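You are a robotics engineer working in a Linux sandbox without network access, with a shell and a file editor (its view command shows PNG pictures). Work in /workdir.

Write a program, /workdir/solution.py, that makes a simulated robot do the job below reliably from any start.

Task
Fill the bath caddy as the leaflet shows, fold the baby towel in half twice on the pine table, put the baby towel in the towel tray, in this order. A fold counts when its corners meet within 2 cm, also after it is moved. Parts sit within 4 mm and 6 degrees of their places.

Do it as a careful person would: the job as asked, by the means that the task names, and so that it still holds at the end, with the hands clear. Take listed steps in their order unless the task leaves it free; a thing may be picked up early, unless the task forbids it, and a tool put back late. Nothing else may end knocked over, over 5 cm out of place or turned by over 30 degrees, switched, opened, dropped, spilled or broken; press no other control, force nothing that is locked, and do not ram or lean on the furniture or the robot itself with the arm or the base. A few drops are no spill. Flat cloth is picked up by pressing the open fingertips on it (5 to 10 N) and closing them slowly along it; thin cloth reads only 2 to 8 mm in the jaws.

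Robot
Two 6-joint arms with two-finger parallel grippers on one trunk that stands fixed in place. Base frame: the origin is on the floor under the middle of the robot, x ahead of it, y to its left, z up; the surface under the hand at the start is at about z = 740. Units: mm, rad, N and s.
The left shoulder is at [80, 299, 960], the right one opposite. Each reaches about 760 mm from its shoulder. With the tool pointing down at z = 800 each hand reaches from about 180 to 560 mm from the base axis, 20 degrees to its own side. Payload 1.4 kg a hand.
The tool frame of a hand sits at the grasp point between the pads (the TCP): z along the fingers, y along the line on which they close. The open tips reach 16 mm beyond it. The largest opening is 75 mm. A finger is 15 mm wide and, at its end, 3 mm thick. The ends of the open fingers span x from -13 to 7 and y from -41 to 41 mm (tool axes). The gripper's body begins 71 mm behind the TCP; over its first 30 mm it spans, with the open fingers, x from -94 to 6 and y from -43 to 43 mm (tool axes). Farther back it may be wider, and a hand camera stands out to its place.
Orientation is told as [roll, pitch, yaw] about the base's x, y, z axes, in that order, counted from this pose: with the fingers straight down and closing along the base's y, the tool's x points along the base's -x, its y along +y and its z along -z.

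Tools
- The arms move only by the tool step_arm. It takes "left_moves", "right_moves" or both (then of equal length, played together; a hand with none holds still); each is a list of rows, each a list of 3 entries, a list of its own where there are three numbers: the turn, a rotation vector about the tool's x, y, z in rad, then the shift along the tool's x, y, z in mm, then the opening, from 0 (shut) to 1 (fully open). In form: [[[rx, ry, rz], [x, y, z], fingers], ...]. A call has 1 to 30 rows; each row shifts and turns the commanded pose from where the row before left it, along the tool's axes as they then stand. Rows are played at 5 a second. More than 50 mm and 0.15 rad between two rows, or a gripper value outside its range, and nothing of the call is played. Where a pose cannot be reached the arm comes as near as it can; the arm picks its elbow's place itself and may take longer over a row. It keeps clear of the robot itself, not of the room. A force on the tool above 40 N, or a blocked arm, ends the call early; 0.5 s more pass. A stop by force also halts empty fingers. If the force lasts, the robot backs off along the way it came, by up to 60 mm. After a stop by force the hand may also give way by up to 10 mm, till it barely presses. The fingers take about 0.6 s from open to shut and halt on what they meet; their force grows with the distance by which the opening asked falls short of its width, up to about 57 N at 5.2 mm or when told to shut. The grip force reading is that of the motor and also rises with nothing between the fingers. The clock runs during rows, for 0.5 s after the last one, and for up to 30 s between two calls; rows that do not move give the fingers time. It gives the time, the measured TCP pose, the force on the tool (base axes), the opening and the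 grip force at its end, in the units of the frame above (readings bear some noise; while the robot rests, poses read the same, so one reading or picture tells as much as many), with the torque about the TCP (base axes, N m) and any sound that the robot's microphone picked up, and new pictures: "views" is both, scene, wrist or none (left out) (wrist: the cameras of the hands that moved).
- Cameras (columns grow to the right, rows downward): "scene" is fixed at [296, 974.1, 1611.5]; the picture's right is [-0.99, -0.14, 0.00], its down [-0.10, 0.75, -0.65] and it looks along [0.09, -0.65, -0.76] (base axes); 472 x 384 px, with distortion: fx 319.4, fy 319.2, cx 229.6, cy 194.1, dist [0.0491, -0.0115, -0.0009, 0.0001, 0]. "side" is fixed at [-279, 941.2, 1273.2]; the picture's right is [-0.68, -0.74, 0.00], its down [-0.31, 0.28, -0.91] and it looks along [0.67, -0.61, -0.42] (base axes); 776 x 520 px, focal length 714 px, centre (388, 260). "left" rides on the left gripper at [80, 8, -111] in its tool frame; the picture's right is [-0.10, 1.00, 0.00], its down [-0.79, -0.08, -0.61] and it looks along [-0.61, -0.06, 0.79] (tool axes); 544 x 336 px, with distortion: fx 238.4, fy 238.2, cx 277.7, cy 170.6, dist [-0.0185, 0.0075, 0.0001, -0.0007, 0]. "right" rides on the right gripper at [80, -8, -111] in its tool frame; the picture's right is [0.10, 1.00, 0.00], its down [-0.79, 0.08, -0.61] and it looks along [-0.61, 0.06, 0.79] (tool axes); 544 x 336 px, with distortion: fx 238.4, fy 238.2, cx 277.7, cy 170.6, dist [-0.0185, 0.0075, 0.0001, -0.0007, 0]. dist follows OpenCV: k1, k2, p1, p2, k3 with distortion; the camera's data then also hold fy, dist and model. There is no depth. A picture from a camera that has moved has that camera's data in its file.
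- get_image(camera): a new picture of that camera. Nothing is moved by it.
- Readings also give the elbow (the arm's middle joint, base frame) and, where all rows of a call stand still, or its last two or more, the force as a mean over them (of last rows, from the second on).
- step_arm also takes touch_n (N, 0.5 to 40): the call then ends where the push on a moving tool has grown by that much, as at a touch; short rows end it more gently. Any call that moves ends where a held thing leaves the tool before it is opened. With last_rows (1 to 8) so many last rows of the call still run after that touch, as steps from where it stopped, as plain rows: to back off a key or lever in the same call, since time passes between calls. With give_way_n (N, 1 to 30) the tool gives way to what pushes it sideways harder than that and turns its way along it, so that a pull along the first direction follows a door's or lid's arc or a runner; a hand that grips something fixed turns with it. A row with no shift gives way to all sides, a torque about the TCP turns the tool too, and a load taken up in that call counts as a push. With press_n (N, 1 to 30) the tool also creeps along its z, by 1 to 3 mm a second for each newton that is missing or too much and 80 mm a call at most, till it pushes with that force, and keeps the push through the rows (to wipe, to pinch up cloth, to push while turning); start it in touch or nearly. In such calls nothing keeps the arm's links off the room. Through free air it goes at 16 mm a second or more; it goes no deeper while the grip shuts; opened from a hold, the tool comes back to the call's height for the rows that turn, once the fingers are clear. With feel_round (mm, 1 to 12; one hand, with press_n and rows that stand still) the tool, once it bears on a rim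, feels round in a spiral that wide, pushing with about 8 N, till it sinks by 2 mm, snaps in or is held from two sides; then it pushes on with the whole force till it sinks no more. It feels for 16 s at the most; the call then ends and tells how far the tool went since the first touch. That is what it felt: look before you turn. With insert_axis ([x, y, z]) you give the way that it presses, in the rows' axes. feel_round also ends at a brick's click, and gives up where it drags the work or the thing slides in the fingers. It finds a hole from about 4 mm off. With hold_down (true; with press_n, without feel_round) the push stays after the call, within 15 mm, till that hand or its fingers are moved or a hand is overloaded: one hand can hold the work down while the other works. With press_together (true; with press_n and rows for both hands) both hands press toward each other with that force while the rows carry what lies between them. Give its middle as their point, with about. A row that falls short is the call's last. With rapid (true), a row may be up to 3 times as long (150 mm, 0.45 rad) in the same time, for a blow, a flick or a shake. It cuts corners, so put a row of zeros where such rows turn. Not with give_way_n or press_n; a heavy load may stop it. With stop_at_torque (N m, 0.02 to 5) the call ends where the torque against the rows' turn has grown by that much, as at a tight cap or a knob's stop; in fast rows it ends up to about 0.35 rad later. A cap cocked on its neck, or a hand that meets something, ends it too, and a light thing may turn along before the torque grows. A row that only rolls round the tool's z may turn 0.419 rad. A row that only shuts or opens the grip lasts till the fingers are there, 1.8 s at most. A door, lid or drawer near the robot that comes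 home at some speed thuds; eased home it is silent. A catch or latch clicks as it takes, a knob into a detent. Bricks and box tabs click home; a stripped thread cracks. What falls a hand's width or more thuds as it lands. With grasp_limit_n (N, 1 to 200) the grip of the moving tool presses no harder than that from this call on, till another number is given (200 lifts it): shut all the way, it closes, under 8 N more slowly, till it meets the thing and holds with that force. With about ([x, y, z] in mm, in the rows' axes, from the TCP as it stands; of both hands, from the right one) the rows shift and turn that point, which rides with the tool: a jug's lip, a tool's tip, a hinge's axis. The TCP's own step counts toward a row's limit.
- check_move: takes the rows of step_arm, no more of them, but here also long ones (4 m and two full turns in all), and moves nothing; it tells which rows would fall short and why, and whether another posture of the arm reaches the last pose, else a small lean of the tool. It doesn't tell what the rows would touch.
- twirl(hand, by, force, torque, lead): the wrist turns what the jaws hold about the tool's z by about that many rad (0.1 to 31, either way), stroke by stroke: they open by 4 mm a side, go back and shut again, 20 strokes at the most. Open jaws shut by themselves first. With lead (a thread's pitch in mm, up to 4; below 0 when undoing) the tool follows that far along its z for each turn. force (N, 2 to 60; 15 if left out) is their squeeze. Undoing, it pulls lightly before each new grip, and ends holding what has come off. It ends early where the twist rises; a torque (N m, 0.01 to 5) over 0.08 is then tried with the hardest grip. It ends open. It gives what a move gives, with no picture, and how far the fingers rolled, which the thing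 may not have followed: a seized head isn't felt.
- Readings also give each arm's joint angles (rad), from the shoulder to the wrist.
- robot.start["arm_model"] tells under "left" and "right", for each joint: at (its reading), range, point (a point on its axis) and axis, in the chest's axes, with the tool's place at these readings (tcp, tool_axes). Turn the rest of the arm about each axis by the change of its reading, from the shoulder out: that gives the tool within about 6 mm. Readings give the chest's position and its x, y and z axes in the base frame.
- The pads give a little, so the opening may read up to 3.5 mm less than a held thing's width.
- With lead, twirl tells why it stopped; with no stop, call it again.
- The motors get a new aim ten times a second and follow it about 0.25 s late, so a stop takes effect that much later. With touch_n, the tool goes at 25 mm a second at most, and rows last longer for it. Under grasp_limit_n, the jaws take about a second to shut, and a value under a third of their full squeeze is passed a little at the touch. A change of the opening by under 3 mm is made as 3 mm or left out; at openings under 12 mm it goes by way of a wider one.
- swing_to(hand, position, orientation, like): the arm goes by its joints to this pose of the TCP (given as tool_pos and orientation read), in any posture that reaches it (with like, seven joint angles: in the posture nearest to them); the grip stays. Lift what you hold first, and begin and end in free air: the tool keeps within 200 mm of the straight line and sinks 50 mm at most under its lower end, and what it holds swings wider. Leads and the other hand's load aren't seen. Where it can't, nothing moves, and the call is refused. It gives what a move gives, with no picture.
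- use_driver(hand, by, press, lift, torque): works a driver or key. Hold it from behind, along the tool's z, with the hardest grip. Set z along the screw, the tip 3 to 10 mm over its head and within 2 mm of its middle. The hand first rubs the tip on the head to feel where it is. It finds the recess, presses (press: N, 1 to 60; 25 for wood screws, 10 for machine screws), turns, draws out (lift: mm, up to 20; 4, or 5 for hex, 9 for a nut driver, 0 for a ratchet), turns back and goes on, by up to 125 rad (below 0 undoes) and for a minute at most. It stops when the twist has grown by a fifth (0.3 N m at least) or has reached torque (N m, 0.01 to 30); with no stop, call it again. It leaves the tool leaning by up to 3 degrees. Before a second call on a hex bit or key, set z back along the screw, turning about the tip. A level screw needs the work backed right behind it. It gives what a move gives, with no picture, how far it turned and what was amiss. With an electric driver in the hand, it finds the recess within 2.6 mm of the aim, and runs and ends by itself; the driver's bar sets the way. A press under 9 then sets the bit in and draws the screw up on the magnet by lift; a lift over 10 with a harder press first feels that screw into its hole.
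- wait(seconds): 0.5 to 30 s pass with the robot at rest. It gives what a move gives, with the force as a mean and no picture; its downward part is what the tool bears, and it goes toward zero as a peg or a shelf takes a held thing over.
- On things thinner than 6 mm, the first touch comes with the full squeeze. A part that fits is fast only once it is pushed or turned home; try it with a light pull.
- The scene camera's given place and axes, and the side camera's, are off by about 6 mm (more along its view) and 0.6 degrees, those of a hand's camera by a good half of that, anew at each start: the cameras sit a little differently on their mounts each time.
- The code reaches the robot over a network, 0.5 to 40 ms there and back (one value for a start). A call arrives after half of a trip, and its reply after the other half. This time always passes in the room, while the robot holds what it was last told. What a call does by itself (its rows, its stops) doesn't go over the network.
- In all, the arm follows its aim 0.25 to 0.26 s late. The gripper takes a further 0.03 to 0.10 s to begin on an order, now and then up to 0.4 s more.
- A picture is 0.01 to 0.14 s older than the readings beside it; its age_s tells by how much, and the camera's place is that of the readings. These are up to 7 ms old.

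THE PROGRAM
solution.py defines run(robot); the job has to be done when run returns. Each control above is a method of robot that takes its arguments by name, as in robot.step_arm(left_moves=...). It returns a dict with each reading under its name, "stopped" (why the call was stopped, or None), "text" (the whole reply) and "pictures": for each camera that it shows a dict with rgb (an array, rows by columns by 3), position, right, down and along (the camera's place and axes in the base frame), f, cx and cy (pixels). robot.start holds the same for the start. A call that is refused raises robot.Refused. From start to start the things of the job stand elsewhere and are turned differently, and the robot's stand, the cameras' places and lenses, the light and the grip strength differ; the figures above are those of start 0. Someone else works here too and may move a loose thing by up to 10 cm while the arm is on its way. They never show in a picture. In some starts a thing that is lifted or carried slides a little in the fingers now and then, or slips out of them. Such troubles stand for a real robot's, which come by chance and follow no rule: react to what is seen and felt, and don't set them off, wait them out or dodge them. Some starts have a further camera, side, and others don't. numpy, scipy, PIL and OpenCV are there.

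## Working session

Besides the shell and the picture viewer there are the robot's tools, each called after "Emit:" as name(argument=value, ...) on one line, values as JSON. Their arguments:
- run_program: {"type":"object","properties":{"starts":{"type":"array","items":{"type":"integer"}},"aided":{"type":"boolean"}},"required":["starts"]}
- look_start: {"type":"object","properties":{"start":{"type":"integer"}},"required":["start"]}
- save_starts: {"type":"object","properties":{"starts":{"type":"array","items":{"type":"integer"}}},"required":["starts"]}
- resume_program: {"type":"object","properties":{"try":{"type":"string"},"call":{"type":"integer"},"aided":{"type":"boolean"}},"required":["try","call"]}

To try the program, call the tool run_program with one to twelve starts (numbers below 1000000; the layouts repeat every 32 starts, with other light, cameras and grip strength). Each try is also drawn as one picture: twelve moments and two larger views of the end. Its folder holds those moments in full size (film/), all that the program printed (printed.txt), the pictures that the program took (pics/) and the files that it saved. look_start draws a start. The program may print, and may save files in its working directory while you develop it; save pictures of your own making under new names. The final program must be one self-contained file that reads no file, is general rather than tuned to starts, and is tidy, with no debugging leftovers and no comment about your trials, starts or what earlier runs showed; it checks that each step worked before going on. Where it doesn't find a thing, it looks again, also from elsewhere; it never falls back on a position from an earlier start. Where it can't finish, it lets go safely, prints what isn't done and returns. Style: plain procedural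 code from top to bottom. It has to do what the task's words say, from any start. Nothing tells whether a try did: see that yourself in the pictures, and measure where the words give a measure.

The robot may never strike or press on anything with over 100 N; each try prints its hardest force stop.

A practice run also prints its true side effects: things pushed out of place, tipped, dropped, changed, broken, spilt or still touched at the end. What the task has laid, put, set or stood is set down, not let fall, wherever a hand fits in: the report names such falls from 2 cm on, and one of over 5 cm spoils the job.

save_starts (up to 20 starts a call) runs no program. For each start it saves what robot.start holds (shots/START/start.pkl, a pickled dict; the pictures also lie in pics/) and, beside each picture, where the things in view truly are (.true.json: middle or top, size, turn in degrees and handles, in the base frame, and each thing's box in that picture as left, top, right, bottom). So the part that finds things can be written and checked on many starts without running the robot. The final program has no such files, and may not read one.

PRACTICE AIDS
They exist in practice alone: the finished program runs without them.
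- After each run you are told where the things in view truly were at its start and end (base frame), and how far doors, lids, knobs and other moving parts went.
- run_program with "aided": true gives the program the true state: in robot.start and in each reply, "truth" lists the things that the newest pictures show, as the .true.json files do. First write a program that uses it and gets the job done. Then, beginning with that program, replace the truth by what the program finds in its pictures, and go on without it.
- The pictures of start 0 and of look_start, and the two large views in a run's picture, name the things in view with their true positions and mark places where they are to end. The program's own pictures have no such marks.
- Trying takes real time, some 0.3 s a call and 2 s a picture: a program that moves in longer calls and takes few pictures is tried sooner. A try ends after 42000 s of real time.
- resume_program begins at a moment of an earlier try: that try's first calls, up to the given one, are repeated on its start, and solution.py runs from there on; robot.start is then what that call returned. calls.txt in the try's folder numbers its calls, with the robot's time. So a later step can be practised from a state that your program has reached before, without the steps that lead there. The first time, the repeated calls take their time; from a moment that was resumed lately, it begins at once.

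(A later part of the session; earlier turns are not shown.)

```bash
cd /workdir && cat src/p0_head.py src/p1_arm.py src/p1b_solids.py
```

```text
"""Fill the bath caddy, fold the baby towel twice and lay it in the towel tray.

Both arms are first calibrated on the caddy with their hand cameras. After that every
thing is measured in a picture just before it is gripped, in the hand, and in its place.
Units are mm and rad, in the base frame.
"""
from types import SimpleNamespace as Record

import cv2
import numpy as np
from scipy.optimize import least_squares
from scipy.spatial.transform import Rotation

TABLE = 740.0
UP = np.array([0.0, 0.0, 1.0])


class Trouble(Exception):
    """A step did not work out; the text says why."""


# ---------------------------------------------------------------- kinematics

DOWNWARD = np.diag([-1.0, 1.0, -1.0])
WRIST_TO_TCP = np.array([44.0, 0.0, 166.3])
FOREARM = np.hypot(60.0, 245.0)
JOINT_LOW = np.array([-1.9, -1.535, 0.035, -1.535, -1.535, -2.059])
JOINT_HIGH = np.array([1.9, 2.059, 3.054, 1.535, 1.535, 2.059])


def rot_x(a):
    c, s = np.cos(a), np.sin(a)
    return np.array([[1, 0, 0], [0, c, -s], [0, s, c]])


def rot_y(a):
    c, s = np.cos(a), np.sin(a)
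    return np.array([[c, 0, s], [0, 1, 0], [-s, 0, c]])


def rot_z(a):
    c, s = np.cos(a), np.sin(a)
    return np.array([[c, -s, 0], [s, c, 0], [0, 0, 1]])


def rot(vector):
    return cv2.Rodrigues(np.array(vector, float))[0]


def rot_vector(R):
    return Rotation.from_matrix(R).as_rotvec()


def unit(vector):
    return vector / np.linalg.norm(vector)


def wrap(a, period=2 * np.pi):
    return (a + period / 2) % period - period / 2


def yaw_of(R):
    return np.arctan2(R[1, 0], R[0, 0])


def compose(a, b):
    return a[0] + a[1] @ b[0], a[1] @ b[1]


def invert(pose):
    return -pose[1].T @ pose[0], pose[1].T


def placed(points, pose):
    return points @ pose[1].T + pose[0]


def tool_axes(yaw, lean=0.0):
    """Fingers closing level, across the direction yaw, with their tips leaning toward it."""
    return rot_z(yaw) @ rot_y(-lean) @ DOWNWARD


def shoulder(arm):
    return np.array([60.0, 300.0 * arm.side, 960.0]) + arm.shift


def heading(arm, point):
    return np.arctan2(point[1] - 300.0 * arm.side, point[0] - 60.0)


def chain(arm, q):
    """The tool's pose, and a point on and the direction of each joint's axis."""
    base = rot_z(q[0])
    upper = base @ rot_y(q[1])
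    fore = upper @ rot_y(q[2])
    hand = fore @ rot_y(q[3])
    R = hand @ rot_x(q[4]) @ rot_z(q[5])
    points = shoulder(arm) + np.cumsum(
        [np.zeros(3), base[:, 0] * 20, upper[:, 2] * 264, fore @ [-60, 0, 245], hand[:, 2] * 74, np.zeros(3)], 0)
    axes = np.array([UP, base[:, 1], base[:, 1], base[:, 1], hand[:, 0], R[:, 2]])
    return points[5] + R @ WRIST_TO_TCP, R, points, axes


def forward(arm, q):
    return chain(arm, q)[:2]


def inverse(arm, p, R):
    """Joint angles for a tool pose, or None beyond the arm's length."""
    w = p - R @ WRIST_TO_TCP - shoulder(arm)
    turn = np.arctan2(w[1], w[0])
    M = rot_z(-turn) @ R
    pitch = np.arctan2(M[0, 2], M[2, 2]) % (2 * np.pi)
    N = rot_y(-pitch) @ M
    u, v = np.hypot(w[0], w[1]) - 20 - 74 * np.sin(pitch), w[2] - 74 * np.cos(pitch)
    c = (u * u + v * v - 264 ** 2 - FOREARM ** 2) / (2 * 264 * FOREARM)
    if abs(c) > 1:
        return None
    bend = np.arccos(c)
    q1 = np.arctan2(u, v) - np.arctan2(FOREARM * np.sin(bend), 264 + FOREARM * np.cos(bend))
    q2 = bend + np.arctan2(60, 245)
    return np.array([turn, q1, q2, pitch - q1 - q2, np.arctan2(-N[1, 2], N[2, 2]), np.arctan2(-N[0, 1], N[0, 0])])


def motors_for(arm, p, R):
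    """Motor angles that bring the calibrated tool to a pose, or None."""
    q = inverse(arm, np.asarray(p, float), R)
    return None if q is None else q - arm.offsets


def slack(q):
    """How far a posture is from the ends of the joints and from the stretched elbow."""
    if q is None:
        return -1.0
    return min((q - JOINT_LOW).min(), (JOINT_HIGH - q).min(), (q[2] - 0.42) / 2)


def reaches(arm, p, R, margin=0.04):
    return slack(motors_for(arm, p, R)) > margin


# -------------------------------------------------------------------- motion
# A joint sticks until its command leads it by a certain angle. That lead is added
# to the commands, and trimmed from the readings wherever the arm stops in free air.

GEAR_PLAY = np.array([0.35, 0.06, 0.025, 0.06, 0.1, 0.12])
PLAY_ENDS = np.array([0.008, 0.04, 0.03, 0.03, 0.03, 0.03])
RUN_IN = np.array([0.005, 0.008, 0.008, 0.008, 0.008, 0.008])
ROW_UNITS = np.repeat([np.radians(0.01), 0.1], 3)


def read_pose(reply, hand):
    R = Rotation.from_euler("xyz", reply[hand + "_orientation"]).as_matrix() @ DOWNWARD
    return np.array(reply[hand + "_tool_pos"], float), R


def take_readings(arm, reply):
    p, R = read_pose(reply, arm.hand)
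    q = inverse(arm, p + arm.shift, R)
    arm.q = arm.q if q is None else q
    arm.width = reply[arm.hand + "_gripper_width"]


def new_arm(robot, hand):
    arm = Record(robot=robot, hand=hand, side=1 if hand == "left" else -1, grip=1.0, q=None,
                 offsets=np.zeros(6), shift=np.zeros(3), trim=np.zeros((2, 6)), remainder=np.zeros(6))
    take_readings(arm, robot.start)
    arm.command = arm.q.copy()
    p, R = read_pose(robot.start, hand)
    view = view_of(robot.start["pictures"][hand])
    arm.mount = arm.given_mount = (R.T @ (view.p - p), R.T @ view.R)
    return arm


def gear_angles(arm):
    """The motor angles less the play that the motors' pull takes up."""
    return arm.q - GEAR_PLAY * np.clip(arm.command - arm.q, -PLAY_ENDS, PLAY_ENDS)


def tool_pose(arm):
    return forward(arm, gear_angles(arm) + arm.offsets)


def leads(arm, q):
    """The leads at which the joints begin to turn backward (row 0) and forward (row 1)."""
    reach = np.linalg.norm((chain(arm, q)[2][4] - shoulder(arm))[:2])
    band = np.array([6.5, 6 + 0.048 * reach, 16.5, 18, 16, 13]) * 1e-3
    middle = np.array([0, -4, 0, -1, 0, 0]) * 1e-3
    return np.array([middle - band, middle + band]) + arm.trim


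def row_between(arm, a, b, grip):
    """The row from one joint command to another; what its rounding loses is carried over."""
    (pa, Ra), (pb, Rb) = forward(arm, a), forward(arm, b)
    wanted = np.r_[rot_vector(Ra.T @ Rb), Ra.T @ (pb - pa)] + arm.remainder
    row = np.round(wanted / ROW_UNITS) * ROW_UNITS
    arm.remainder = wanted - row
    return [row[:3].tolist(), row[3:].tolist(), float(grip)]


def regain_command(arm, reply):
    """Where the arm stopped or fell short, the command is unknown: set it to the pose that the arm has."""
    arm.command, arm.remainder = arm.q.copy(), np.zeros(6)
    try:
        take_readings(arm, arm.robot.swing_to(hand=arm.hand, position=reply[arm.hand + "_tool_pos"], like=reply[arm.hand + "_joint angles"],
                                              orientation=reply[arm.hand + "_orientation"]))
    except arm.robot.Refused:
        pass


def play(tracks, **options):
    """Send joint commands. A track is (arm, commands, openings); all are equally long."""
    arms = [track[0] for track in tracks]
    rows, sent = [], [[arm.command for arm in arms]]
    for k in range(len(tracks[0][1])):
        starts, goals = sent[-1], [np.clip(track[1][k], JOINT_LOW + 0.002, JOINT_HIGH - 0.002) for track in tracks]
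        parts = 1
        for arm, a, b in zip(arms, starts, goals):
            (pa, Ra), (pb, Rb) = forward(arm, a), forward(arm, b)
            parts = max(parts, int(np.linalg.norm(pb - pa) / 44) + 1, int(np.linalg.norm(rot_vector(Ra.T @ Rb)) / 0.13) + 1)
        for n in range(parts):
            sent.append([a + (b - a) * (n + 1) / parts for a, b in zip(starts, goals)])
            rows.append([row_between(arm, a, b, track[2][k]) for arm, a, b, track in zip(arms, sent[-2], sent[-1], tracks)])
    for first in range(0, len(rows), 30):
        last = min(first + 30, len(rows))
        reply = arms[0].robot.step_arm(**{arm.hand + "_moves": [row[i] for row in rows[first:last]]
                                          for i, arm in enumerate(arms)}, **options)
        for i, arm in enumerate(arms):
            take_readings(arm, reply)
            arm.command, arm.grip = sent[last][i], rows[last - 1][i][2]
        if reply["stopped"]:
            for arm in arms:
                regain_command(arm, reply)
            raise Trouble(str(reply["stopped"]))
    return reply


def with_leads(arm, postures):
    """Commands that make the joints follow a list of postures, and each joint's last run in one direction."""
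    lead, at, run, commands = arm.command - arm.q, arm.q.copy(), np.zeros(6), []
    for q in postures:
        step = np.where(np.abs(q - at) > 0.0012, q - at, 0)
        backward, onward = leads(arm, q)
        lead = np.where(step > 0, onward, np.where(step < 0, backward, lead))
        run = np.where(run * step < 0, step, run + step)
        at = at + step
        commands.append(at + lead)
    return commands, run


def follow(*tracks, rest=1, learn=0.15, settle=0, **options):
    """Run (arm, postures) tracks together and come to rest; learn is 0 where the tool may touch something.
    Settling rows hardly move, and even out the scatter of the last step."""
    plans = [(arm, *with_leads(arm, postures)) for arm, postures in tracks]
    ends = [0.0005 * (k % 2) for k in range(1, settle + 1)] + [0] * rest
    reply = play([(arm, commands + [commands[-1] + end * np.sign(run) for end in ends], [arm.grip] * (len(commands) + len(ends)))
                  for arm, commands, run in plans], **options)
    for (arm, postures), (_, _, run) in zip(tracks, plans):
        for j in np.flatnonzero(np.abs(run) > 0.003):
            arm.trim[int(run[j] > 0), j] += learn * np.clip(postures[-1][j] - arm.q[j], -0.02, 0.02)
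        arm.trim = arm.trim.clip(-0.03, 0.03)
        if learn and np.abs(postures[-1] - arm.q).max() > 0.05:
            regain_command(arm, reply)
            arm.trim[:] = 0
    return reply


def line(arm, start, end, step, about=np.zeros(3), count=None):
    """Postures on the straight way between two tool poses; about is the tool's point that goes straight."""
    (pa, Ra), (pb, Rb) = start, end
    a, b = pa + Ra @ about, np.asarray(pb, float) + Rb @ about
    turn = rot_vector(Ra.T @ Rb)
    count = count or int(max(np.linalg.norm(b - a) / step, np.linalg.norm(turn) / (step * 0.004))) + 1
    postures = []
    for k in range(1, count + 1):
        R = Ra @ rot(turn * k / count)
        postures.append(motors_for(arm, a + (b - a) * k / count - R @ about, R))
    if min(slack(q) for q in postures) < -0.03:
        raise Trouble("a pose is out of reach")
    return postures


def run_in(arm, p, R, back, rows=4):
    """Postures that come to a pose from p + back so that every joint ends turning one known way."""
    goal, start = motors_for(arm, p, R), motors_for(arm, p + back, R)
    if goal is None or start is None:
        raise Trouble("a pose is out of reach")
    way = np.where(goal - start < -0.002, -1, 1)
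    span = way * np.maximum(np.abs(goal - start), RUN_IN)
    return [goal - span * k / rows for k in (rows, *range(rows, -1, -1))]


def move(arm, p, R, back=None, within=2.0, tries=4, step=30.0, about=np.zeros(3)):
    """Go straight to a pose. With back, arrive from that offset, again and again till the tool's
    point about is within so many mm. Gives the error left."""
    p = np.asarray(p, float)
    if back is None:
        follow((arm, line(arm, tool_pose(arm), (p, R), step, about)))
    for attempt in range(0 if back is None else tries):
        way = line(arm, tool_pose(arm), (p + back, R), step, about)[:-1]
        follow((arm, way + run_in(arm, p, R, back)), learn=0.6 / (1 + 0.4 * attempt), settle=4)
        error = miss(arm, p, R, about)
        if np.linalg.norm(error - 0.6 * back * (error @ back) / (back @ back)) < within:
            break
        if attempt and np.linalg.norm(error) > 9:
            raise Trouble("the hand did not get to its goal")
    return miss(arm, p, R, about)


def miss(arm, p, R, about=np.zeros(3)):
    """The way from where the tool's point about is to where a pose puts it."""
    at, axes = tool_pose(arm)
    return p - at + (R - axes) @ about


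def sink(arm, p, R, about, depth):
    """From a pose that was reached from above, go on down step by step till the tool bears on something.
    Gives the way from that pose to where the tool's point about met it, or to the end."""
    before = motors_for(arm, p, R)
    lead, ways = arm.command - before, [-miss(arm, p, R, about)]
    drops = np.unique(np.minimum(np.cumsum([0, 3, 3, 3, 3] + [4] * 20), depth))
    for k in range(1, len(drops)):
        q = line(arm, (p, R), (p - drops[k] * UP, R), 0, count=1)[0]
        play([(arm, [q + lead + end * np.sign(q - before) for end in (0, 0.0005, 0, 0)], [arm.grip] * 4)])
        ways.append(-miss(arm, p, R, about))
        if k > 2 and ways[k - 2][2] - ways[k][2] < 0.45 * (drops[k] - drops[k - 2]):
            return np.r_[ways[k - 1][:2], ways[k][2]]
        before = q
    return ways[-1]


def joint_line(start, goal, step=0.09):
    count = int(np.abs(goal - start).max() / step) + 1
    return [start + (goal - start) * (k + 1) / count for k in range(count)]


def swing(arm, goal):
    """Go by the joints to a posture."""
    follow((arm, joint_line(arm.q, goal)), rest=3, learn=0.15)


def set_fingers(arm, opening, rows=1, **options):
    """Go to an opening in mm, evenly over so many rows."""
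    grips = np.linspace(min(arm.grip, max(arm.width, opening) / 75), opening / 75, rows + 1)[1:].clip(0, 1)
    return play([(arm, [arm.command] * (rows + 1), [*grips, grips[-1]])], **options)


# -------------------------------------------------------------------- solids
# A solid is a rounded box: the x and y of its middle, its half length and width,
# its corner radius, its foot and its top.

def gather(bodies):
    """The solids of (pose, solids) pairs as arrays."""
    rows = [(p + R @ [x, y, (foot + top) / 2], R, (length, width, (top - foot) / 2), radius)
            for (p, R), solids in bodies for x, y, length, width, radius, foot, top in solids]
    return Record(**dict(zip(("middles", "axes", "halves", "radii"), map(np.array, zip(*rows)))))


def clearance(spheres, solids):
    """The least gap between any sphere and any solid."""
    over = np.abs((spheres[None, :, :3] - solids.middles[:, None]) @ solids.axes) - solids.halves[:, None]
    x, y, z = over[..., 0] + solids.radii[:, None], over[..., 1] + solids.radii[:, None], over[..., 2]
    side = np.hypot(x.clip(0), y.clip(0)) + np.minimum(np.maximum(x, y), 0) - solids.radii[:, None]
    return (np.hypot(side.clip(0), z.clip(0)) + np.minimum(np.maximum(side, z), 0) - spheres[:, 3]).min()


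def screened(eye, points, solids):
    """Which points a solid hides from an eye."""
    if solids is None:
        return np.zeros(len(points), bool)
    start, way = (eye - solids.middles)[:, None] @ solids.axes, (points - eye) @ solids.axes + 1e-9
    a, b = (-solids.halves[:, None] - start) / way, (solids.halves[:, None] - start) / way
    enter, leave = np.minimum(a, b).max(2), np.maximum(a, b).min(2)
    return ((enter < leave) & (enter < 1) & (enter > 0)).any(0)
```

```bash
cd /workdir && cat src/p2_cam.py src/p3_see.py
```

```text
# ------------------------------------------------------------------- cameras

def view_of(picture):
    u, _, vt = np.linalg.svd(np.array([picture["right"], picture["down"], picture["along"]], float).T)
    return Record(rgb=np.ascontiguousarray(picture["rgb"]), p=np.array(picture["position"], float), R=u @ vt,
                  focal=np.array([picture["f"], picture.get("fy", picture["f"])], float),
                  centre=np.array([picture["cx"], picture["cy"]], float),
                  dist=np.array(picture.get("dist", np.zeros(5)), float),
                  hidden=np.zeros(picture["rgb"].shape[:2], bool))


def project(view, points, pose=None):
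    """Pixels of points; those behind or far beside the camera land far outside the picture."""
    p, R = pose or (view.p, view.R)
    local = (np.reshape(points, (-1, 3)) - p) @ R
    depth = np.maximum(local[:, 2], 1.0)
    x, y = local[:, 0] / depth, local[:, 1] / depth
    k1, k2, p1, p2 = view.dist[:4]
    r2 = np.minimum(x * x + y * y, 2.5)
    k = 1 + k1 * r2 + k2 * r2 * r2
    xy = np.c_[x * (k + 2 * p1 * y.clip(-2, 2) + 2 * p2 * x.clip(-2, 2)) + p2 * r2,
               y * (k + 2 * p1 * y.clip(-2, 2) + 2 * p2 * x.clip(-2, 2)) + p1 * r2]
    return xy.clip(-30, 30) * view.focal + view.centre


def on_level(view, pixels, z):
    """Where the rays through pixels meet the height z."""
    K = np.array([[view.focal[0], 0, view.centre[0]], [0, view.focal[1], view.centre[1]], [0, 0, 1]])
    xy = cv2.undistortPoints(np.reshape(pixels, (-1, 1, 2)).astype(float), K, view.dist)[:, 0]
    rays = np.c_[xy, np.ones(len(xy))] @ view.R.T
    return view.p + rays * ((z - view.p[2]) / np.minimum(rays[:, 2], -0.02))[:, None]


def sample(image, pixels):
    """Values of a float image between its pixels."""
    grid = np.reshape(pixels, (len(pixels), -1, 2)).astype(np.float32)
    values = cv2.remap(image, grid[..., 0], grid[..., 1], cv2.INTER_LINEAR, borderMode=cv2.BORDER_REPLICATE)
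    return values.reshape(np.shape(pixels)[:-1] + image.shape[2:])


def in_sight(view, pixels, border=3):
    height, width = view.hidden.shape
    col, row = np.moveaxis(np.asarray(pixels), -1, 0)
    inside = (col >= border) & (col < width - border) & (row >= border) & (row < height - border)
    return inside & ~view.hidden[row.clip(0, height - 1).astype(int), col.clip(0, width - 1).astype(int)]


def from_above(view, image, centre, size, z, scale):
    """The image as a map of the level z (rows along y, columns along x), and where that is in sight."""
    x, y = np.meshgrid(*(centre[k] + (np.arange(int(size[k] / scale)) - (int(size[k] / scale) - 1) / 2) * scale for k in (0, 1)))
    pixels = project(view, np.stack([x, y, np.full_like(x, z)], -1)).reshape(*x.shape, 2)
    return sample(image, pixels), in_sight(view, pixels, 1)


def gripper_mask(rgb):
    """The pixels of the black gripper, which reaches into the picture from below."""
    soft = cv2.GaussianBlur(rgb, (5, 5), 0).astype(np.float32)
    light, spread = soft.max(2), soft.max(2) - soft.min(2)
    limit = 0.42 * np.percentile(light[:len(light) // 2], 70)
    dark = cv2.morphologyEx(((light < limit) & (spread < 0.45 * limit)).astype(np.uint8), cv2.MORPH_OPEN, np.ones((3, 3)))
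    labels = cv2.connectedComponents(dark)[1]
    counts = np.bincount(labels[-30:, labels.shape[1] // 3:-labels.shape[1] // 3].ravel(), minlength=2)
    return cv2.dilate((labels == counts[1:].argmax() + 1).astype(np.uint8), np.ones((7, 7))) > 0


def look(arm):
    """A new picture of the hand's camera, with its calibrated pose."""
    take_readings(arm, arm.robot.wait(seconds=0.5))
    view = view_of(arm.robot.get_image(camera=arm.hand)["pictures"][arm.hand])
    view.angles, view.tool = gear_angles(arm), tool_pose(arm)
    view.p, view.R = view.tool[0] + view.tool[1] @ arm.mount[0], view.tool[1] @ arm.mount[1]
    view.hidden = gripper_mask(view.rgb)
    return balance(view)


def shifted(pose, change):
    """A pose moved by change: a shift, and a turn in mrad about its own origin."""
    return pose[0] + change[:3], rot(np.multiply(change[3:6], 1e-3)) @ pose[1]


def robust_step(J, residuals, scale, prior, prior_offset, worth=1.0):
    """The Gauss-Newton step under a Cauchy loss, and its information matrix."""
    step = np.zeros(J.shape[1])
    for _ in range(6):
        weights = worth / (1 + ((residuals + J @ step) / scale) ** 2) / scale ** 2
        information = J.T @ (J * weights[:, None])
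        step = -np.linalg.solve(information + prior, J.T @ (weights * residuals) + prior @ prior_offset)
    return step, information


def strongest(profiles, offsets):
    """The place and height of each profile's peak; the height is 0 where it lies at an end."""
    best = profiles.argmax(1)
    k, i = best.clip(1, len(offsets) - 2), np.arange(len(best))
    a, b, c = profiles[i, k - 1], profiles[i, k], profiles[i, k + 1]
    place = offsets[k] + (offsets[1] - offsets[0]) * np.clip((a - c) / (2 * (a - 2 * b + c) - 1e-6), -1, 1)
    return place, np.where(best == k, b, 0)


# ----------------------------------------------------------------- the caddy
# Its frame: the middle of its foot, x toward the small holes, y toward the bottles' row.

CADDY_HOLES = [(-101, 40, 21), (-45, 40, 19.5), (11, 40, 18), (67, 40, 16), (116, 37, 7.25), (116, -35, 8.25)]


def caddy_edges():
    """Points on the caddy's upper edges, the way to their bright side, and the walls that must face away."""
    points, bright, wall = [], [], []
    for x, y, radius in CADDY_HOLES:
        for a in np.linspace(0, 2 * np.pi, 24 if radius > 10 else 14, endpoint=False):
            points.append([x + radius * np.cos(a), y + radius * np.sin(a), 40])
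            bright.append([np.cos(a), np.sin(a), 0])
            wall.append(0)
    for a, b, z, toward, low in [((-133, 71), (133, 71), 40, (0, -1), 0), ((133, -71), (133, 71), 40, (-1, 0), 0),
                                 ((-133, 9), (-133, 71), 40, (1, 0), 0), ((99, -71), (133, -71), 40, (0, 1), 0),
                                 ((-123, 9), (91, 9), 40, (0, 1), 0), ((99, -71), (99, 9), 40, (1, 0), 0),
                                 ((-133, -70.5), (91, -70.5), 33, (0, 1), 1), ((-132.7, -70), (-132.7, -3), 33, (1, 0), 1)]:
        for t in np.linspace(0.06, 0.94, int(np.hypot(*np.subtract(a, b)) / 6.5)):
            points.append([*np.add(np.multiply(a, 1 - t), np.multiply(b, t)), z])
            bright.append([*toward, 0])
            wall.append(low)
    return np.array(points, float), np.array(bright, float), np.array(wall, bool)


CADDY_EDGES = caddy_edges()


def fit_caddy(view, pose, spread, searches, screens=None):
    """Fit the caddy's edges from a guess of its pose, whose six errors are about spread (mm, mrad).
    Gives the pose, the share of the edges in sight that agree, their number and the fit's information."""
    points, bright, low_wall = CADDY_EDGES
    image = cv2.GaussianBlur(view.rgb.min(2).astype(np.float32), (0, 0), 0.7)
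    prior = np.diag(np.r_[1 / np.square(spread), 6.0])
    change = np.zeros(7)
    for search in searches:
        p, R = shifted(pose, change)
        world, toward = points @ R.T + p, bright @ R.T
        pixels = project(view, world)
        along = project(view, world + 0.2 * np.cross(toward, R[:, 2])) - pixels
        along /= np.linalg.norm(along, axis=1)[:, None] + 1e-9
        normal = np.c_[-along[:, 1], along[:, 0]]
        normal *= np.sign(((project(view, world + 0.2 * toward) - pixels) * normal).sum(1))[:, None]
        offsets = np.arange(-search - 1, search + 1.01, 0.25)
        spots = pixels[:, None] + offsets[:, None] * normal[:, None]
        profiles = sum(sample(image, spots + k * along[:, None]) for k in (-1, 0, 1)) / 3
        found, contrast = strongest(profiles[:, 8:] - profiles[:, :-8], offsets[4:-4])
        seen = in_sight(view, pixels, 5) & ~screened(view.p, world, screens) & (~low_wall | (((view.p - world) * toward).sum(1) > 0))
        good = seen & (contrast > 12)
        if good.sum() < 25:
            return pose, 0.0, 0, np.zeros((6, 6))
        columns = [((project(view, points[good] @ Rk.T + pk) - pixels[good]) * normal[good]).sum(1) / 0.05
                   for pk, Rk in (shifted(pose, change + 0.05 * e) for e in np.eye(7)[:6])]
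        J = np.column_stack(columns + [np.ones(good.sum())])
        step, information = robust_step(J, change[6] - found[good], max(search / 4, 0.4), prior, change)
        residuals = change[6] - found[good] + J @ step
        change += step
    information = information[:6, :6] - np.outer(information[:6, 6], information[6, :6]) / (information[6, 6] + 6)
    agree = int((np.abs(residuals) < 0.7).sum())
    return shifted(pose, change), agree / seen.sum(), agree, information


def caddy_candidates(view, centre, size, yaws):
    """Poses at which a map of the picture looks like the caddy's top, best first."""
    white = cv2.GaussianBlur(view.rgb.min(2).astype(np.float32), (0, 0), 0.8)
    chart, seen = from_above(view, white, centre, size, TABLE + 40, 3.0)
    if seen.sum() < 2000:
        return []
    chart = np.where(seen, np.maximum(chart, 0.8 * np.median(chart[seen])), np.median(chart[seen])).astype(np.float32)
    found = []
    for yaw in yaws:
        def corners(points):
            return np.int32((np.array(points) @ rot_z(yaw)[:2, :2].T / 3 + 55) * 16)
        template = np.zeros((111, 111), np.float32)
        cv2.fillPoly(template, [corners([(-133, 71), (133, 71), (133, -71), (-133, -71)])], 0.6, shift=4)
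        cv2.fillPoly(template, [corners([(-133, 71), (133, 71), (133, -71), (99, -71), (99, 9), (-133, 9)])], 1, shift=4)
        for x, y, radius in CADDY_HOLES:
            cv2.circle(template, corners([(x, y)])[0].tolist(), int(radius * 16 / 3), 0, -1, shift=4)
        _, score, _, (col, row) = cv2.minMaxLoc(cv2.matchTemplate(chart, cv2.GaussianBlur(template, (0, 0), 1), cv2.TM_CCOEFF_NORMED))
        xy = centre[:2] + (np.array([col, row]) + 55 - (np.array(chart.shape[::-1]) - 1) / 2) * 3
        found.append((score, (np.r_[xy, TABLE], rot_z(yaw))))
    return [pose for score, pose in sorted(found, key=lambda item: -item[0]) if score > 0.3]


def search_caddy(view, centre, size, yaws, spread):
    """The best fit of the caddy within a part of the table, or None."""
    fits = [fit_caddy(view, pose, spread, (12, 9, 6, 6, 4, 3, 2, 2)) for pose in caddy_candidates(view, centre, size, yaws)[:5]]
    fits = [fit for fit in fits if fit[1] > 0.6 and fit[2] > 110]
    return max(fits, key=lambda fit: fit[2]) if fits else None


# --------------------------------------------------------------- calibration

def solve_calibration(arm, shots, caddy, caddy_spread):
    """Set the joint offsets, the shoulder's shift and the camera's mount that best explain the
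    caddy's fits in shots. Gives the caddy's pose."""
    arm.shift = np.zeros(3)
    working = [inverse(arm, shoulder(arm) + [x, 0, -150], tool_axes(0, 0.1)) for x in (300, 400)]

    def unpack(x):
        mount = (arm.given_mount[0] + x[9:12], rot(x[12:15] * 1e-3) @ arm.given_mount[1])
        return x[:6] * 1e-3, x[6:9], mount, shifted(caddy, [x[15], x[16], 0, 0, 0, x[17]])

    def residuals(x):
        offsets, shift, mount, (p, R) = unpack(x)
        out = [x[:6] / [15, 12, 15, 80, 50, 50], shift / 25, x[9:12] / 3.5, x[12:15] / 6.5, x[15:] / caddy_spread]
        out += [(forward(arm, q + offsets)[0] + shift - forward(arm, q)[0]) / 7 for q in working]
        for view, (seen_p, seen_R), weight in shots:
            tool_p, tool_R = forward(arm, view.angles + offsets)
            turn = tool_R @ mount[1] @ view.R.T
            miss = tool_p + shift + tool_R @ mount[0] + turn @ (seen_p - view.p) - p
            out.append(weight @ np.r_[miss, 1e3 * rot_vector(turn @ seen_R @ R.T)])
        return np.concatenate(out)

    arm.offsets, arm.shift, arm.mount, caddy = unpack(least_squares(residuals, np.zeros(18), loss="soft_l1", f_scale=2.0).x)
    return caddy


def calibration_postures(arm, caddy, count):
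    """Postures, as unlike each other as can be, from which the hand's camera sees the caddy."""
    random, found = np.random.default_rng(0), []
    nearest = max(230, np.linalg.norm((caddy[0] - shoulder(arm))[:2]) - 400)
    for _ in range(3000):
        turn = heading(arm, caddy[0])
        R = rot_z(turn) @ rot_y(-random.uniform(-0.1, 0.9)) @ rot_x(random.uniform(-0.35, 0.35)) @ tool_axes(random.uniform(-1.3, 1.3))
        p = caddy[0] + 30 * UP - R @ (random.uniform(nearest, nearest + 180) * np.array([-0.3, 0, 0.95]) + arm.mount[0])
        q = motors_for(arm, p, R)
        camera = p + R @ arm.mount[0]
        if (slack(q) > 0.08 and 1.2 < q[2] < 2.3 and min(p[2], camera[2] - 20) > 925 and 230 < p[0] < caddy[0][0] + 30
                and camera[0] > 190 and (p[1] > 150 if arm.side > 0 else p[1] < 260)):
            found.append(q)
    chosen = [arm.q]
    while found and len(chosen) <= count:
        gaps = np.linalg.norm((np.array(found)[:, None] - chosen) * [2, 1.5, 1, 1, 1.5, 0.6], axis=2).min(1)
        chosen.append(found.pop(gaps.argmax()))
    ordered = [chosen.pop(0)]
    while chosen:
        ordered.append(chosen.pop(int(np.argmin([np.abs(q - ordered[-1]).max() for q in chosen]))))
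    return ordered[1:]


def calibrate(arm, caddy, caddy_spread, count):
    """Calibrate the arm from several pictures of the caddy. Gives the caddy's pose."""
    shots, guess = [], caddy
    for q in calibration_postures(arm, caddy, count + 4):
        swing(arm, q)
        view = look(arm)
        fit = fit_caddy(view, guess, [10, 10, 10, 30, 30, 30], (10, 6, 4, 2, 2)) if len(shots) > 1 else None
        if fit is None or fit[1] < 0.7 or fit[2] < 110:
            fit = search_caddy(view, guess[0], (560, 560), yaw_of(guess[1]) + np.radians([-8, -4, 0, 4, 8]), [30, 30, 25, 90, 90, 90])
        if fit is not None:
            doubt = np.linalg.inv(fit[3] + 1e-6 * np.eye(6)) + np.diag(np.square([0.5, 0.5, 0.4, 1.5, 1.5, 1.5]))
            shots.append((view, fit[0], np.linalg.cholesky(np.linalg.inv(doubt)).T))
            guess = solve_calibration(arm, shots, caddy, caddy_spread)
        if len(shots) == count:
            break
    if len(shots) < 3:
        raise Trouble("the " + arm.hand + " hand's camera did not see the caddy well enough")
    return guess


def find_caddy(arm):
    """Look for the caddy from above, from one place after another."""
    for x, y in [(400, 350), (450, 250), (450, 480), (330, 350), (500, 350)]:
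        swing(arm, motors_for(arm, [x, y, 1000], tool_axes(0, 0.1 + max(x - 420, 0) * 0.003)))
        fit = search_caddy(look(arm), np.array([500, y]), (760, 860), np.radians(np.arange(0, 360, 6)), [30, 30, 25, 90, 90, 90])
        if fit is not None:
            return np.r_[fit[0][0][:2], TABLE], rot_z(yaw_of(fit[0][1]))
    raise Trouble("the caddy was not found")


# ------------------------------------------------------------ seeing things
# A thing is a list of convex parts, each with its corner points and its colours.

WOOD = np.float32([0.8, 0.675, 0.49])
HUES = {"yellow": (49, 9, 0.62), "orange": (21, 9, 0.66), "red": (0, 9, 0.52), "pink": (341, 11, 0.34),
        "lilac": (295, 50, 0.14), "blue": (216, 11, 0.42), "sky": (196, 14, 0.25), "teal": (165, 28, 0.24),
        "green": (108, 24, 0.42), "beech": (32, 7, 0.47), "pine": (35, 9, 0.24)}


def ramp(values, middle, width):
    return np.clip((values - middle) / width + 0.5, 0, 1)


def balance(view):
    """Give the view its picture with the light and the colour cast taken out, judged by the table's wood."""
    soft = cv2.GaussianBlur(view.rgb.astype(np.float32), (0, 0), 0.6) / 255
    hue, saturation, value = cv2.split(cv2.cvtColor(soft, cv2.COLOR_RGB2HSV))
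    wood = (hue > 22) & (hue < 48) & (saturation > 0.25) & (saturation < 0.62) & (value > 0.25) & ~view.hidden
    if (wood & (value < 0.97)).sum() > 1500:
        wood &= value < 0.97
    wood &= value > 0.8 * np.percentile(value[wood], 60) if wood.sum() > 500 else False
    view.image = soft * (WOOD / np.median(soft[wood], 0) if wood.any() else 1)
    view.hsv, view.maps = cv2.split(cv2.cvtColor(view.image, cv2.COLOR_RGB2HSV)), {}
    return view


def colour_map(view, colours, roughly=False):
    """How much each pixel has the first of some colours; the others count half."""
    if (colours, roughly) not in view.maps:
        hue, saturation, value = view.hsv
        if " " in colours:
            first, other = colours.split(" ", 1)
            chart = np.maximum(colour_map(view, first, roughly), 0.5 * colour_map(view, other))
        elif colours == "white":
            chart = ramp(-saturation, -0.28 if roughly else -0.2, 0.1) * ramp(value, 0.42, 0.15)
        else:
            middle, width, least = np.multiply(HUES[colours], (1, 1, 0.55)) + (0, 20, 0) if roughly else HUES[colours]
            chart = ramp(-np.abs(wrap(hue - middle, 360)), -width, 6) * ramp(saturation, least, 0.12) * ramp(value, 0.14, 0.08)
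        view.maps[colours, roughly] = chart.astype(np.float32)
    return view.maps[colours, roughly]


def turned(*rings, sides=28):
    """The corner points of a turned shape with these (height, radius) rings."""
    angles = np.linspace(0, 2 * np.pi, sides, endpoint=False)
    return np.array([[r * np.cos(a), r * np.sin(a), z] for z, r in rings for a in angles]) * [1.003, 1.003, 1]


def oval(centre, radii):
    angles = np.linspace(-np.pi / 2, np.pi / 2, 11)
    return turned(*zip(np.sin(angles), np.cos(angles)), sides=20) * 1.005 * np.array(radii) + centre


def block(length, width, *rings):
    """The corner points of a box with these (height, corner radius, inset) rings."""
    return np.array([[np.sign(np.cos(a)) * (length / 2 - r) + (r - inset) * np.cos(a),
                      np.sign(np.sin(a)) * (width / 2 - r) + (r - inset) * np.sin(a), z]
                     for z, r, inset in rings
                     for a in (np.arange(4)[:, None] * np.pi / 2 + np.linspace(0.01, np.pi / 2 - 0.01, 5)).ravel()])


def plate(length, width, height):
    return np.array([[x * length / 2, y * width / 2, z] for x in (-1, 1) for y in (-1, 1) for z in (0, height)])


def facing(view, parts, pose):
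    """The parts, a plate as those of its faces that are not seen from behind or so slantwise that they shine."""
    points, colours = parts[0]
    if len(points) > 8:
        return parts
    eye = placed(view.p, invert(pose))
    faces = [points[list(face)] for face in ((1, 5, 7, 3), (0, 2, 6, 4), (0, 1, 3, 2), (4, 6, 7, 5), (0, 4, 5, 1), (2, 3, 7, 6))]
    return [(face, colours) for face in faces if unit(face.mean(0) - points.mean(0)) @ unit(eye - face.mean(0)) > 0.13]


def hulls(view, parts, pose):
    """For each part, the corner points that bound it in the picture, and their pixels."""
    found = []
    for points, _ in parts:
        local = (placed(points, pose) - view.p) @ view.R
        order = cv2.convexHull(np.float32(local[:, :2] / np.maximum(local[:, 2:], 1)), returnPoints=False)[:, 0]
        found.append((points[order], project(view, placed(points[order], pose))))
    return found


def silhouette(view, parts, pose, grow=0):
    mask = np.zeros(view.hidden.shape, np.uint8)
    for _, pixels in hulls(view, parts, pose):
        cv2.fillPoly(mask, [np.int32(pixels * 4)], 1, shift=2)
    return cv2.dilate(mask, np.ones((2 * grow + 1, 2 * grow + 1))) > 0


def outline(view, parts, pose, screens):
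    """For each part, points along the edges that it shows, their pixels, the way out of it and its colours."""
    parts = facing(view, parts, pose)
    rims = hulls(view, parts, pose)
    depths = [np.linalg.norm(placed(points.mean(0), pose) - view.p) for points, _ in parts]
    edges = []
    for k, (points, pixels) in enumerate(rims):
        points, pixels = np.vstack([points, points[:1]]), np.vstack([pixels, pixels[:1]])
        run = np.r_[0, np.cumsum(np.linalg.norm(np.diff(pixels, axis=0), axis=1) + 1e-6)]
        at = np.linspace(0, run[-1], int(np.clip(run[-1] / 2.5, 12, 160)), endpoint=False)
        points, before, after = (np.column_stack([np.interp(at + lead, run, axis, period=run[-1]) for axis in points.T])
                                 for lead in (0, -0.7, 0.7))
        pixels = project(view, placed(points, pose))
        along = project(view, placed(after, pose)) - project(view, placed(before, pose))
        outward = along[:, ::-1] * [1, -1] / (np.linalg.norm(along, axis=1)[:, None] + 1e-9)
        keep = in_sight(view, pixels, 4) & ~screened(view.p, placed(points, pose), screens)
        for j, (_, other) in enumerate(rims):
            if j != k and (depths[j] < depths[k] or parts[j][1] == parts[k][1]):
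                keep &= np.array([cv2.pointPolygonTest(np.float32(other), spot, True) < -0.8 for spot in pixels.tolist()])
        edges.append((points[keep], pixels[keep], outward[keep], parts[k][1]))
    return edges


def find_edges(view, colours, pixels, outward, search):
    """How far out from each pixel the picture shows the edge of a part, and how sure that is (0 to 1)."""
    offsets = np.arange(-search - 3, search + 3.01, 0.5)
    spots = pixels[:, None] + offsets[:, None] * outward[:, None]
    along = outward[:, None, ::-1] * [1, -1]
    profiles = sum(sample(view.image, spots + k * along) for k in (-1, 0, 1)) / 3
    change = np.linalg.norm(profiles[:, 7:-3] - profiles[:, 3:-7], axis=2)
    colour = np.array([sample(colour_map(view, colours), spots), 0.5 * sample(colour_map(view, colours, True), spots)])
    fitting = 0.15 + np.clip(np.maximum(colour[..., :-10], 0.8 * colour[..., 3:-7]) - colour[..., 10:], 0, 0.85).max(0)
    worth = np.minimum(change / 0.12, 1) * fitting
    peak = np.zeros(change.shape, bool)
    peak[:, 1:-1] = (change[:, 1:-1] >= change[:, :-2]) & (change[:, 1:-1] > change[:, 2:])
    k = (peak * worth * (1 + change) * (1 - 0.3 * np.abs(offsets[5:-5]) / search)).argmax(1).clip(1, change.shape[1] - 2)
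    i = np.arange(len(k))
    a, b, c = change[i, k - 1], change[i, k], change[i, k + 1]
    return offsets[5 + k] + 0.25 * np.clip((a - c) / (a - 2 * b + c - 1e-6), -1, 1), (peak * worth)[i, k]


def freedom(pose, shifts, turns, frame=None):
    """The ways in which a pose may be wrong: so many mm along and mrad about the axes of a frame."""
    origin, axes = frame or (pose[0], np.eye(3))
    ways = [np.r_[axis * size, 0, 0, 0] for axis, size in zip(axes.T, shifts)]
    return np.array(ways + [size * np.r_[np.cross(axis, pose[0] - origin) * 1e-3, axis] for axis, size in zip(axes.T, turns)]).T


def fit_outline(views, parts, pose, ways, screens, searches=(8, 5, 3, 2, 2), sheen=0.1):
    """Fit a thing's outline from a guess of its pose; sheen is by how many pixels its sides may seem to give way.
    Gives the pose, the share of the outline in sight that the pictures bear out, and the number of points in sight."""
    change = np.zeros(8)
    for search in searches:
        at = shifted(pose, ways @ change[:6])
        rows, gaps, weights, plain = [], [], [], []
        for view in views:
            for points, pixels, outward, colours in outline(view, parts, at, screens):
                if len(points):
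                    found, sure = find_edges(view, colours, pixels, outward, search)
                    moves = [((project(view, placed(points, shifted(at, 0.05 * e))) - pixels) * outward).sum(1) / 0.05 for e in np.eye(6)]
                    rows.append(np.c_[np.column_stack(moves) @ ways, np.full(len(sure), 0.3), sheen * outward[:, 0] ** 2])
                    gaps.append(rows[-1][:, 6:] @ change[6:] - found)
                    weights.append(sure)
                    plain.append(np.full(len(sure), 0.3 if colours == "beech" else 1))
        if sum(map(len, gaps)) < 12:
            return pose, 0.0, 0
        J, gaps, weights = np.vstack(rows), np.concatenate(gaps), np.concatenate(weights)
        step = robust_step(J, gaps, max(search / 3.5, 0.55), np.eye(8), change, weights / 2)[0]
        change += step
    agree = (np.abs(gaps + J @ step) < 1.1) * np.minimum(weights / 0.4, 1)
    return shifted(pose, ways @ change[:6]), np.average(agree, weights=np.concatenate(plain)), len(agree)
```

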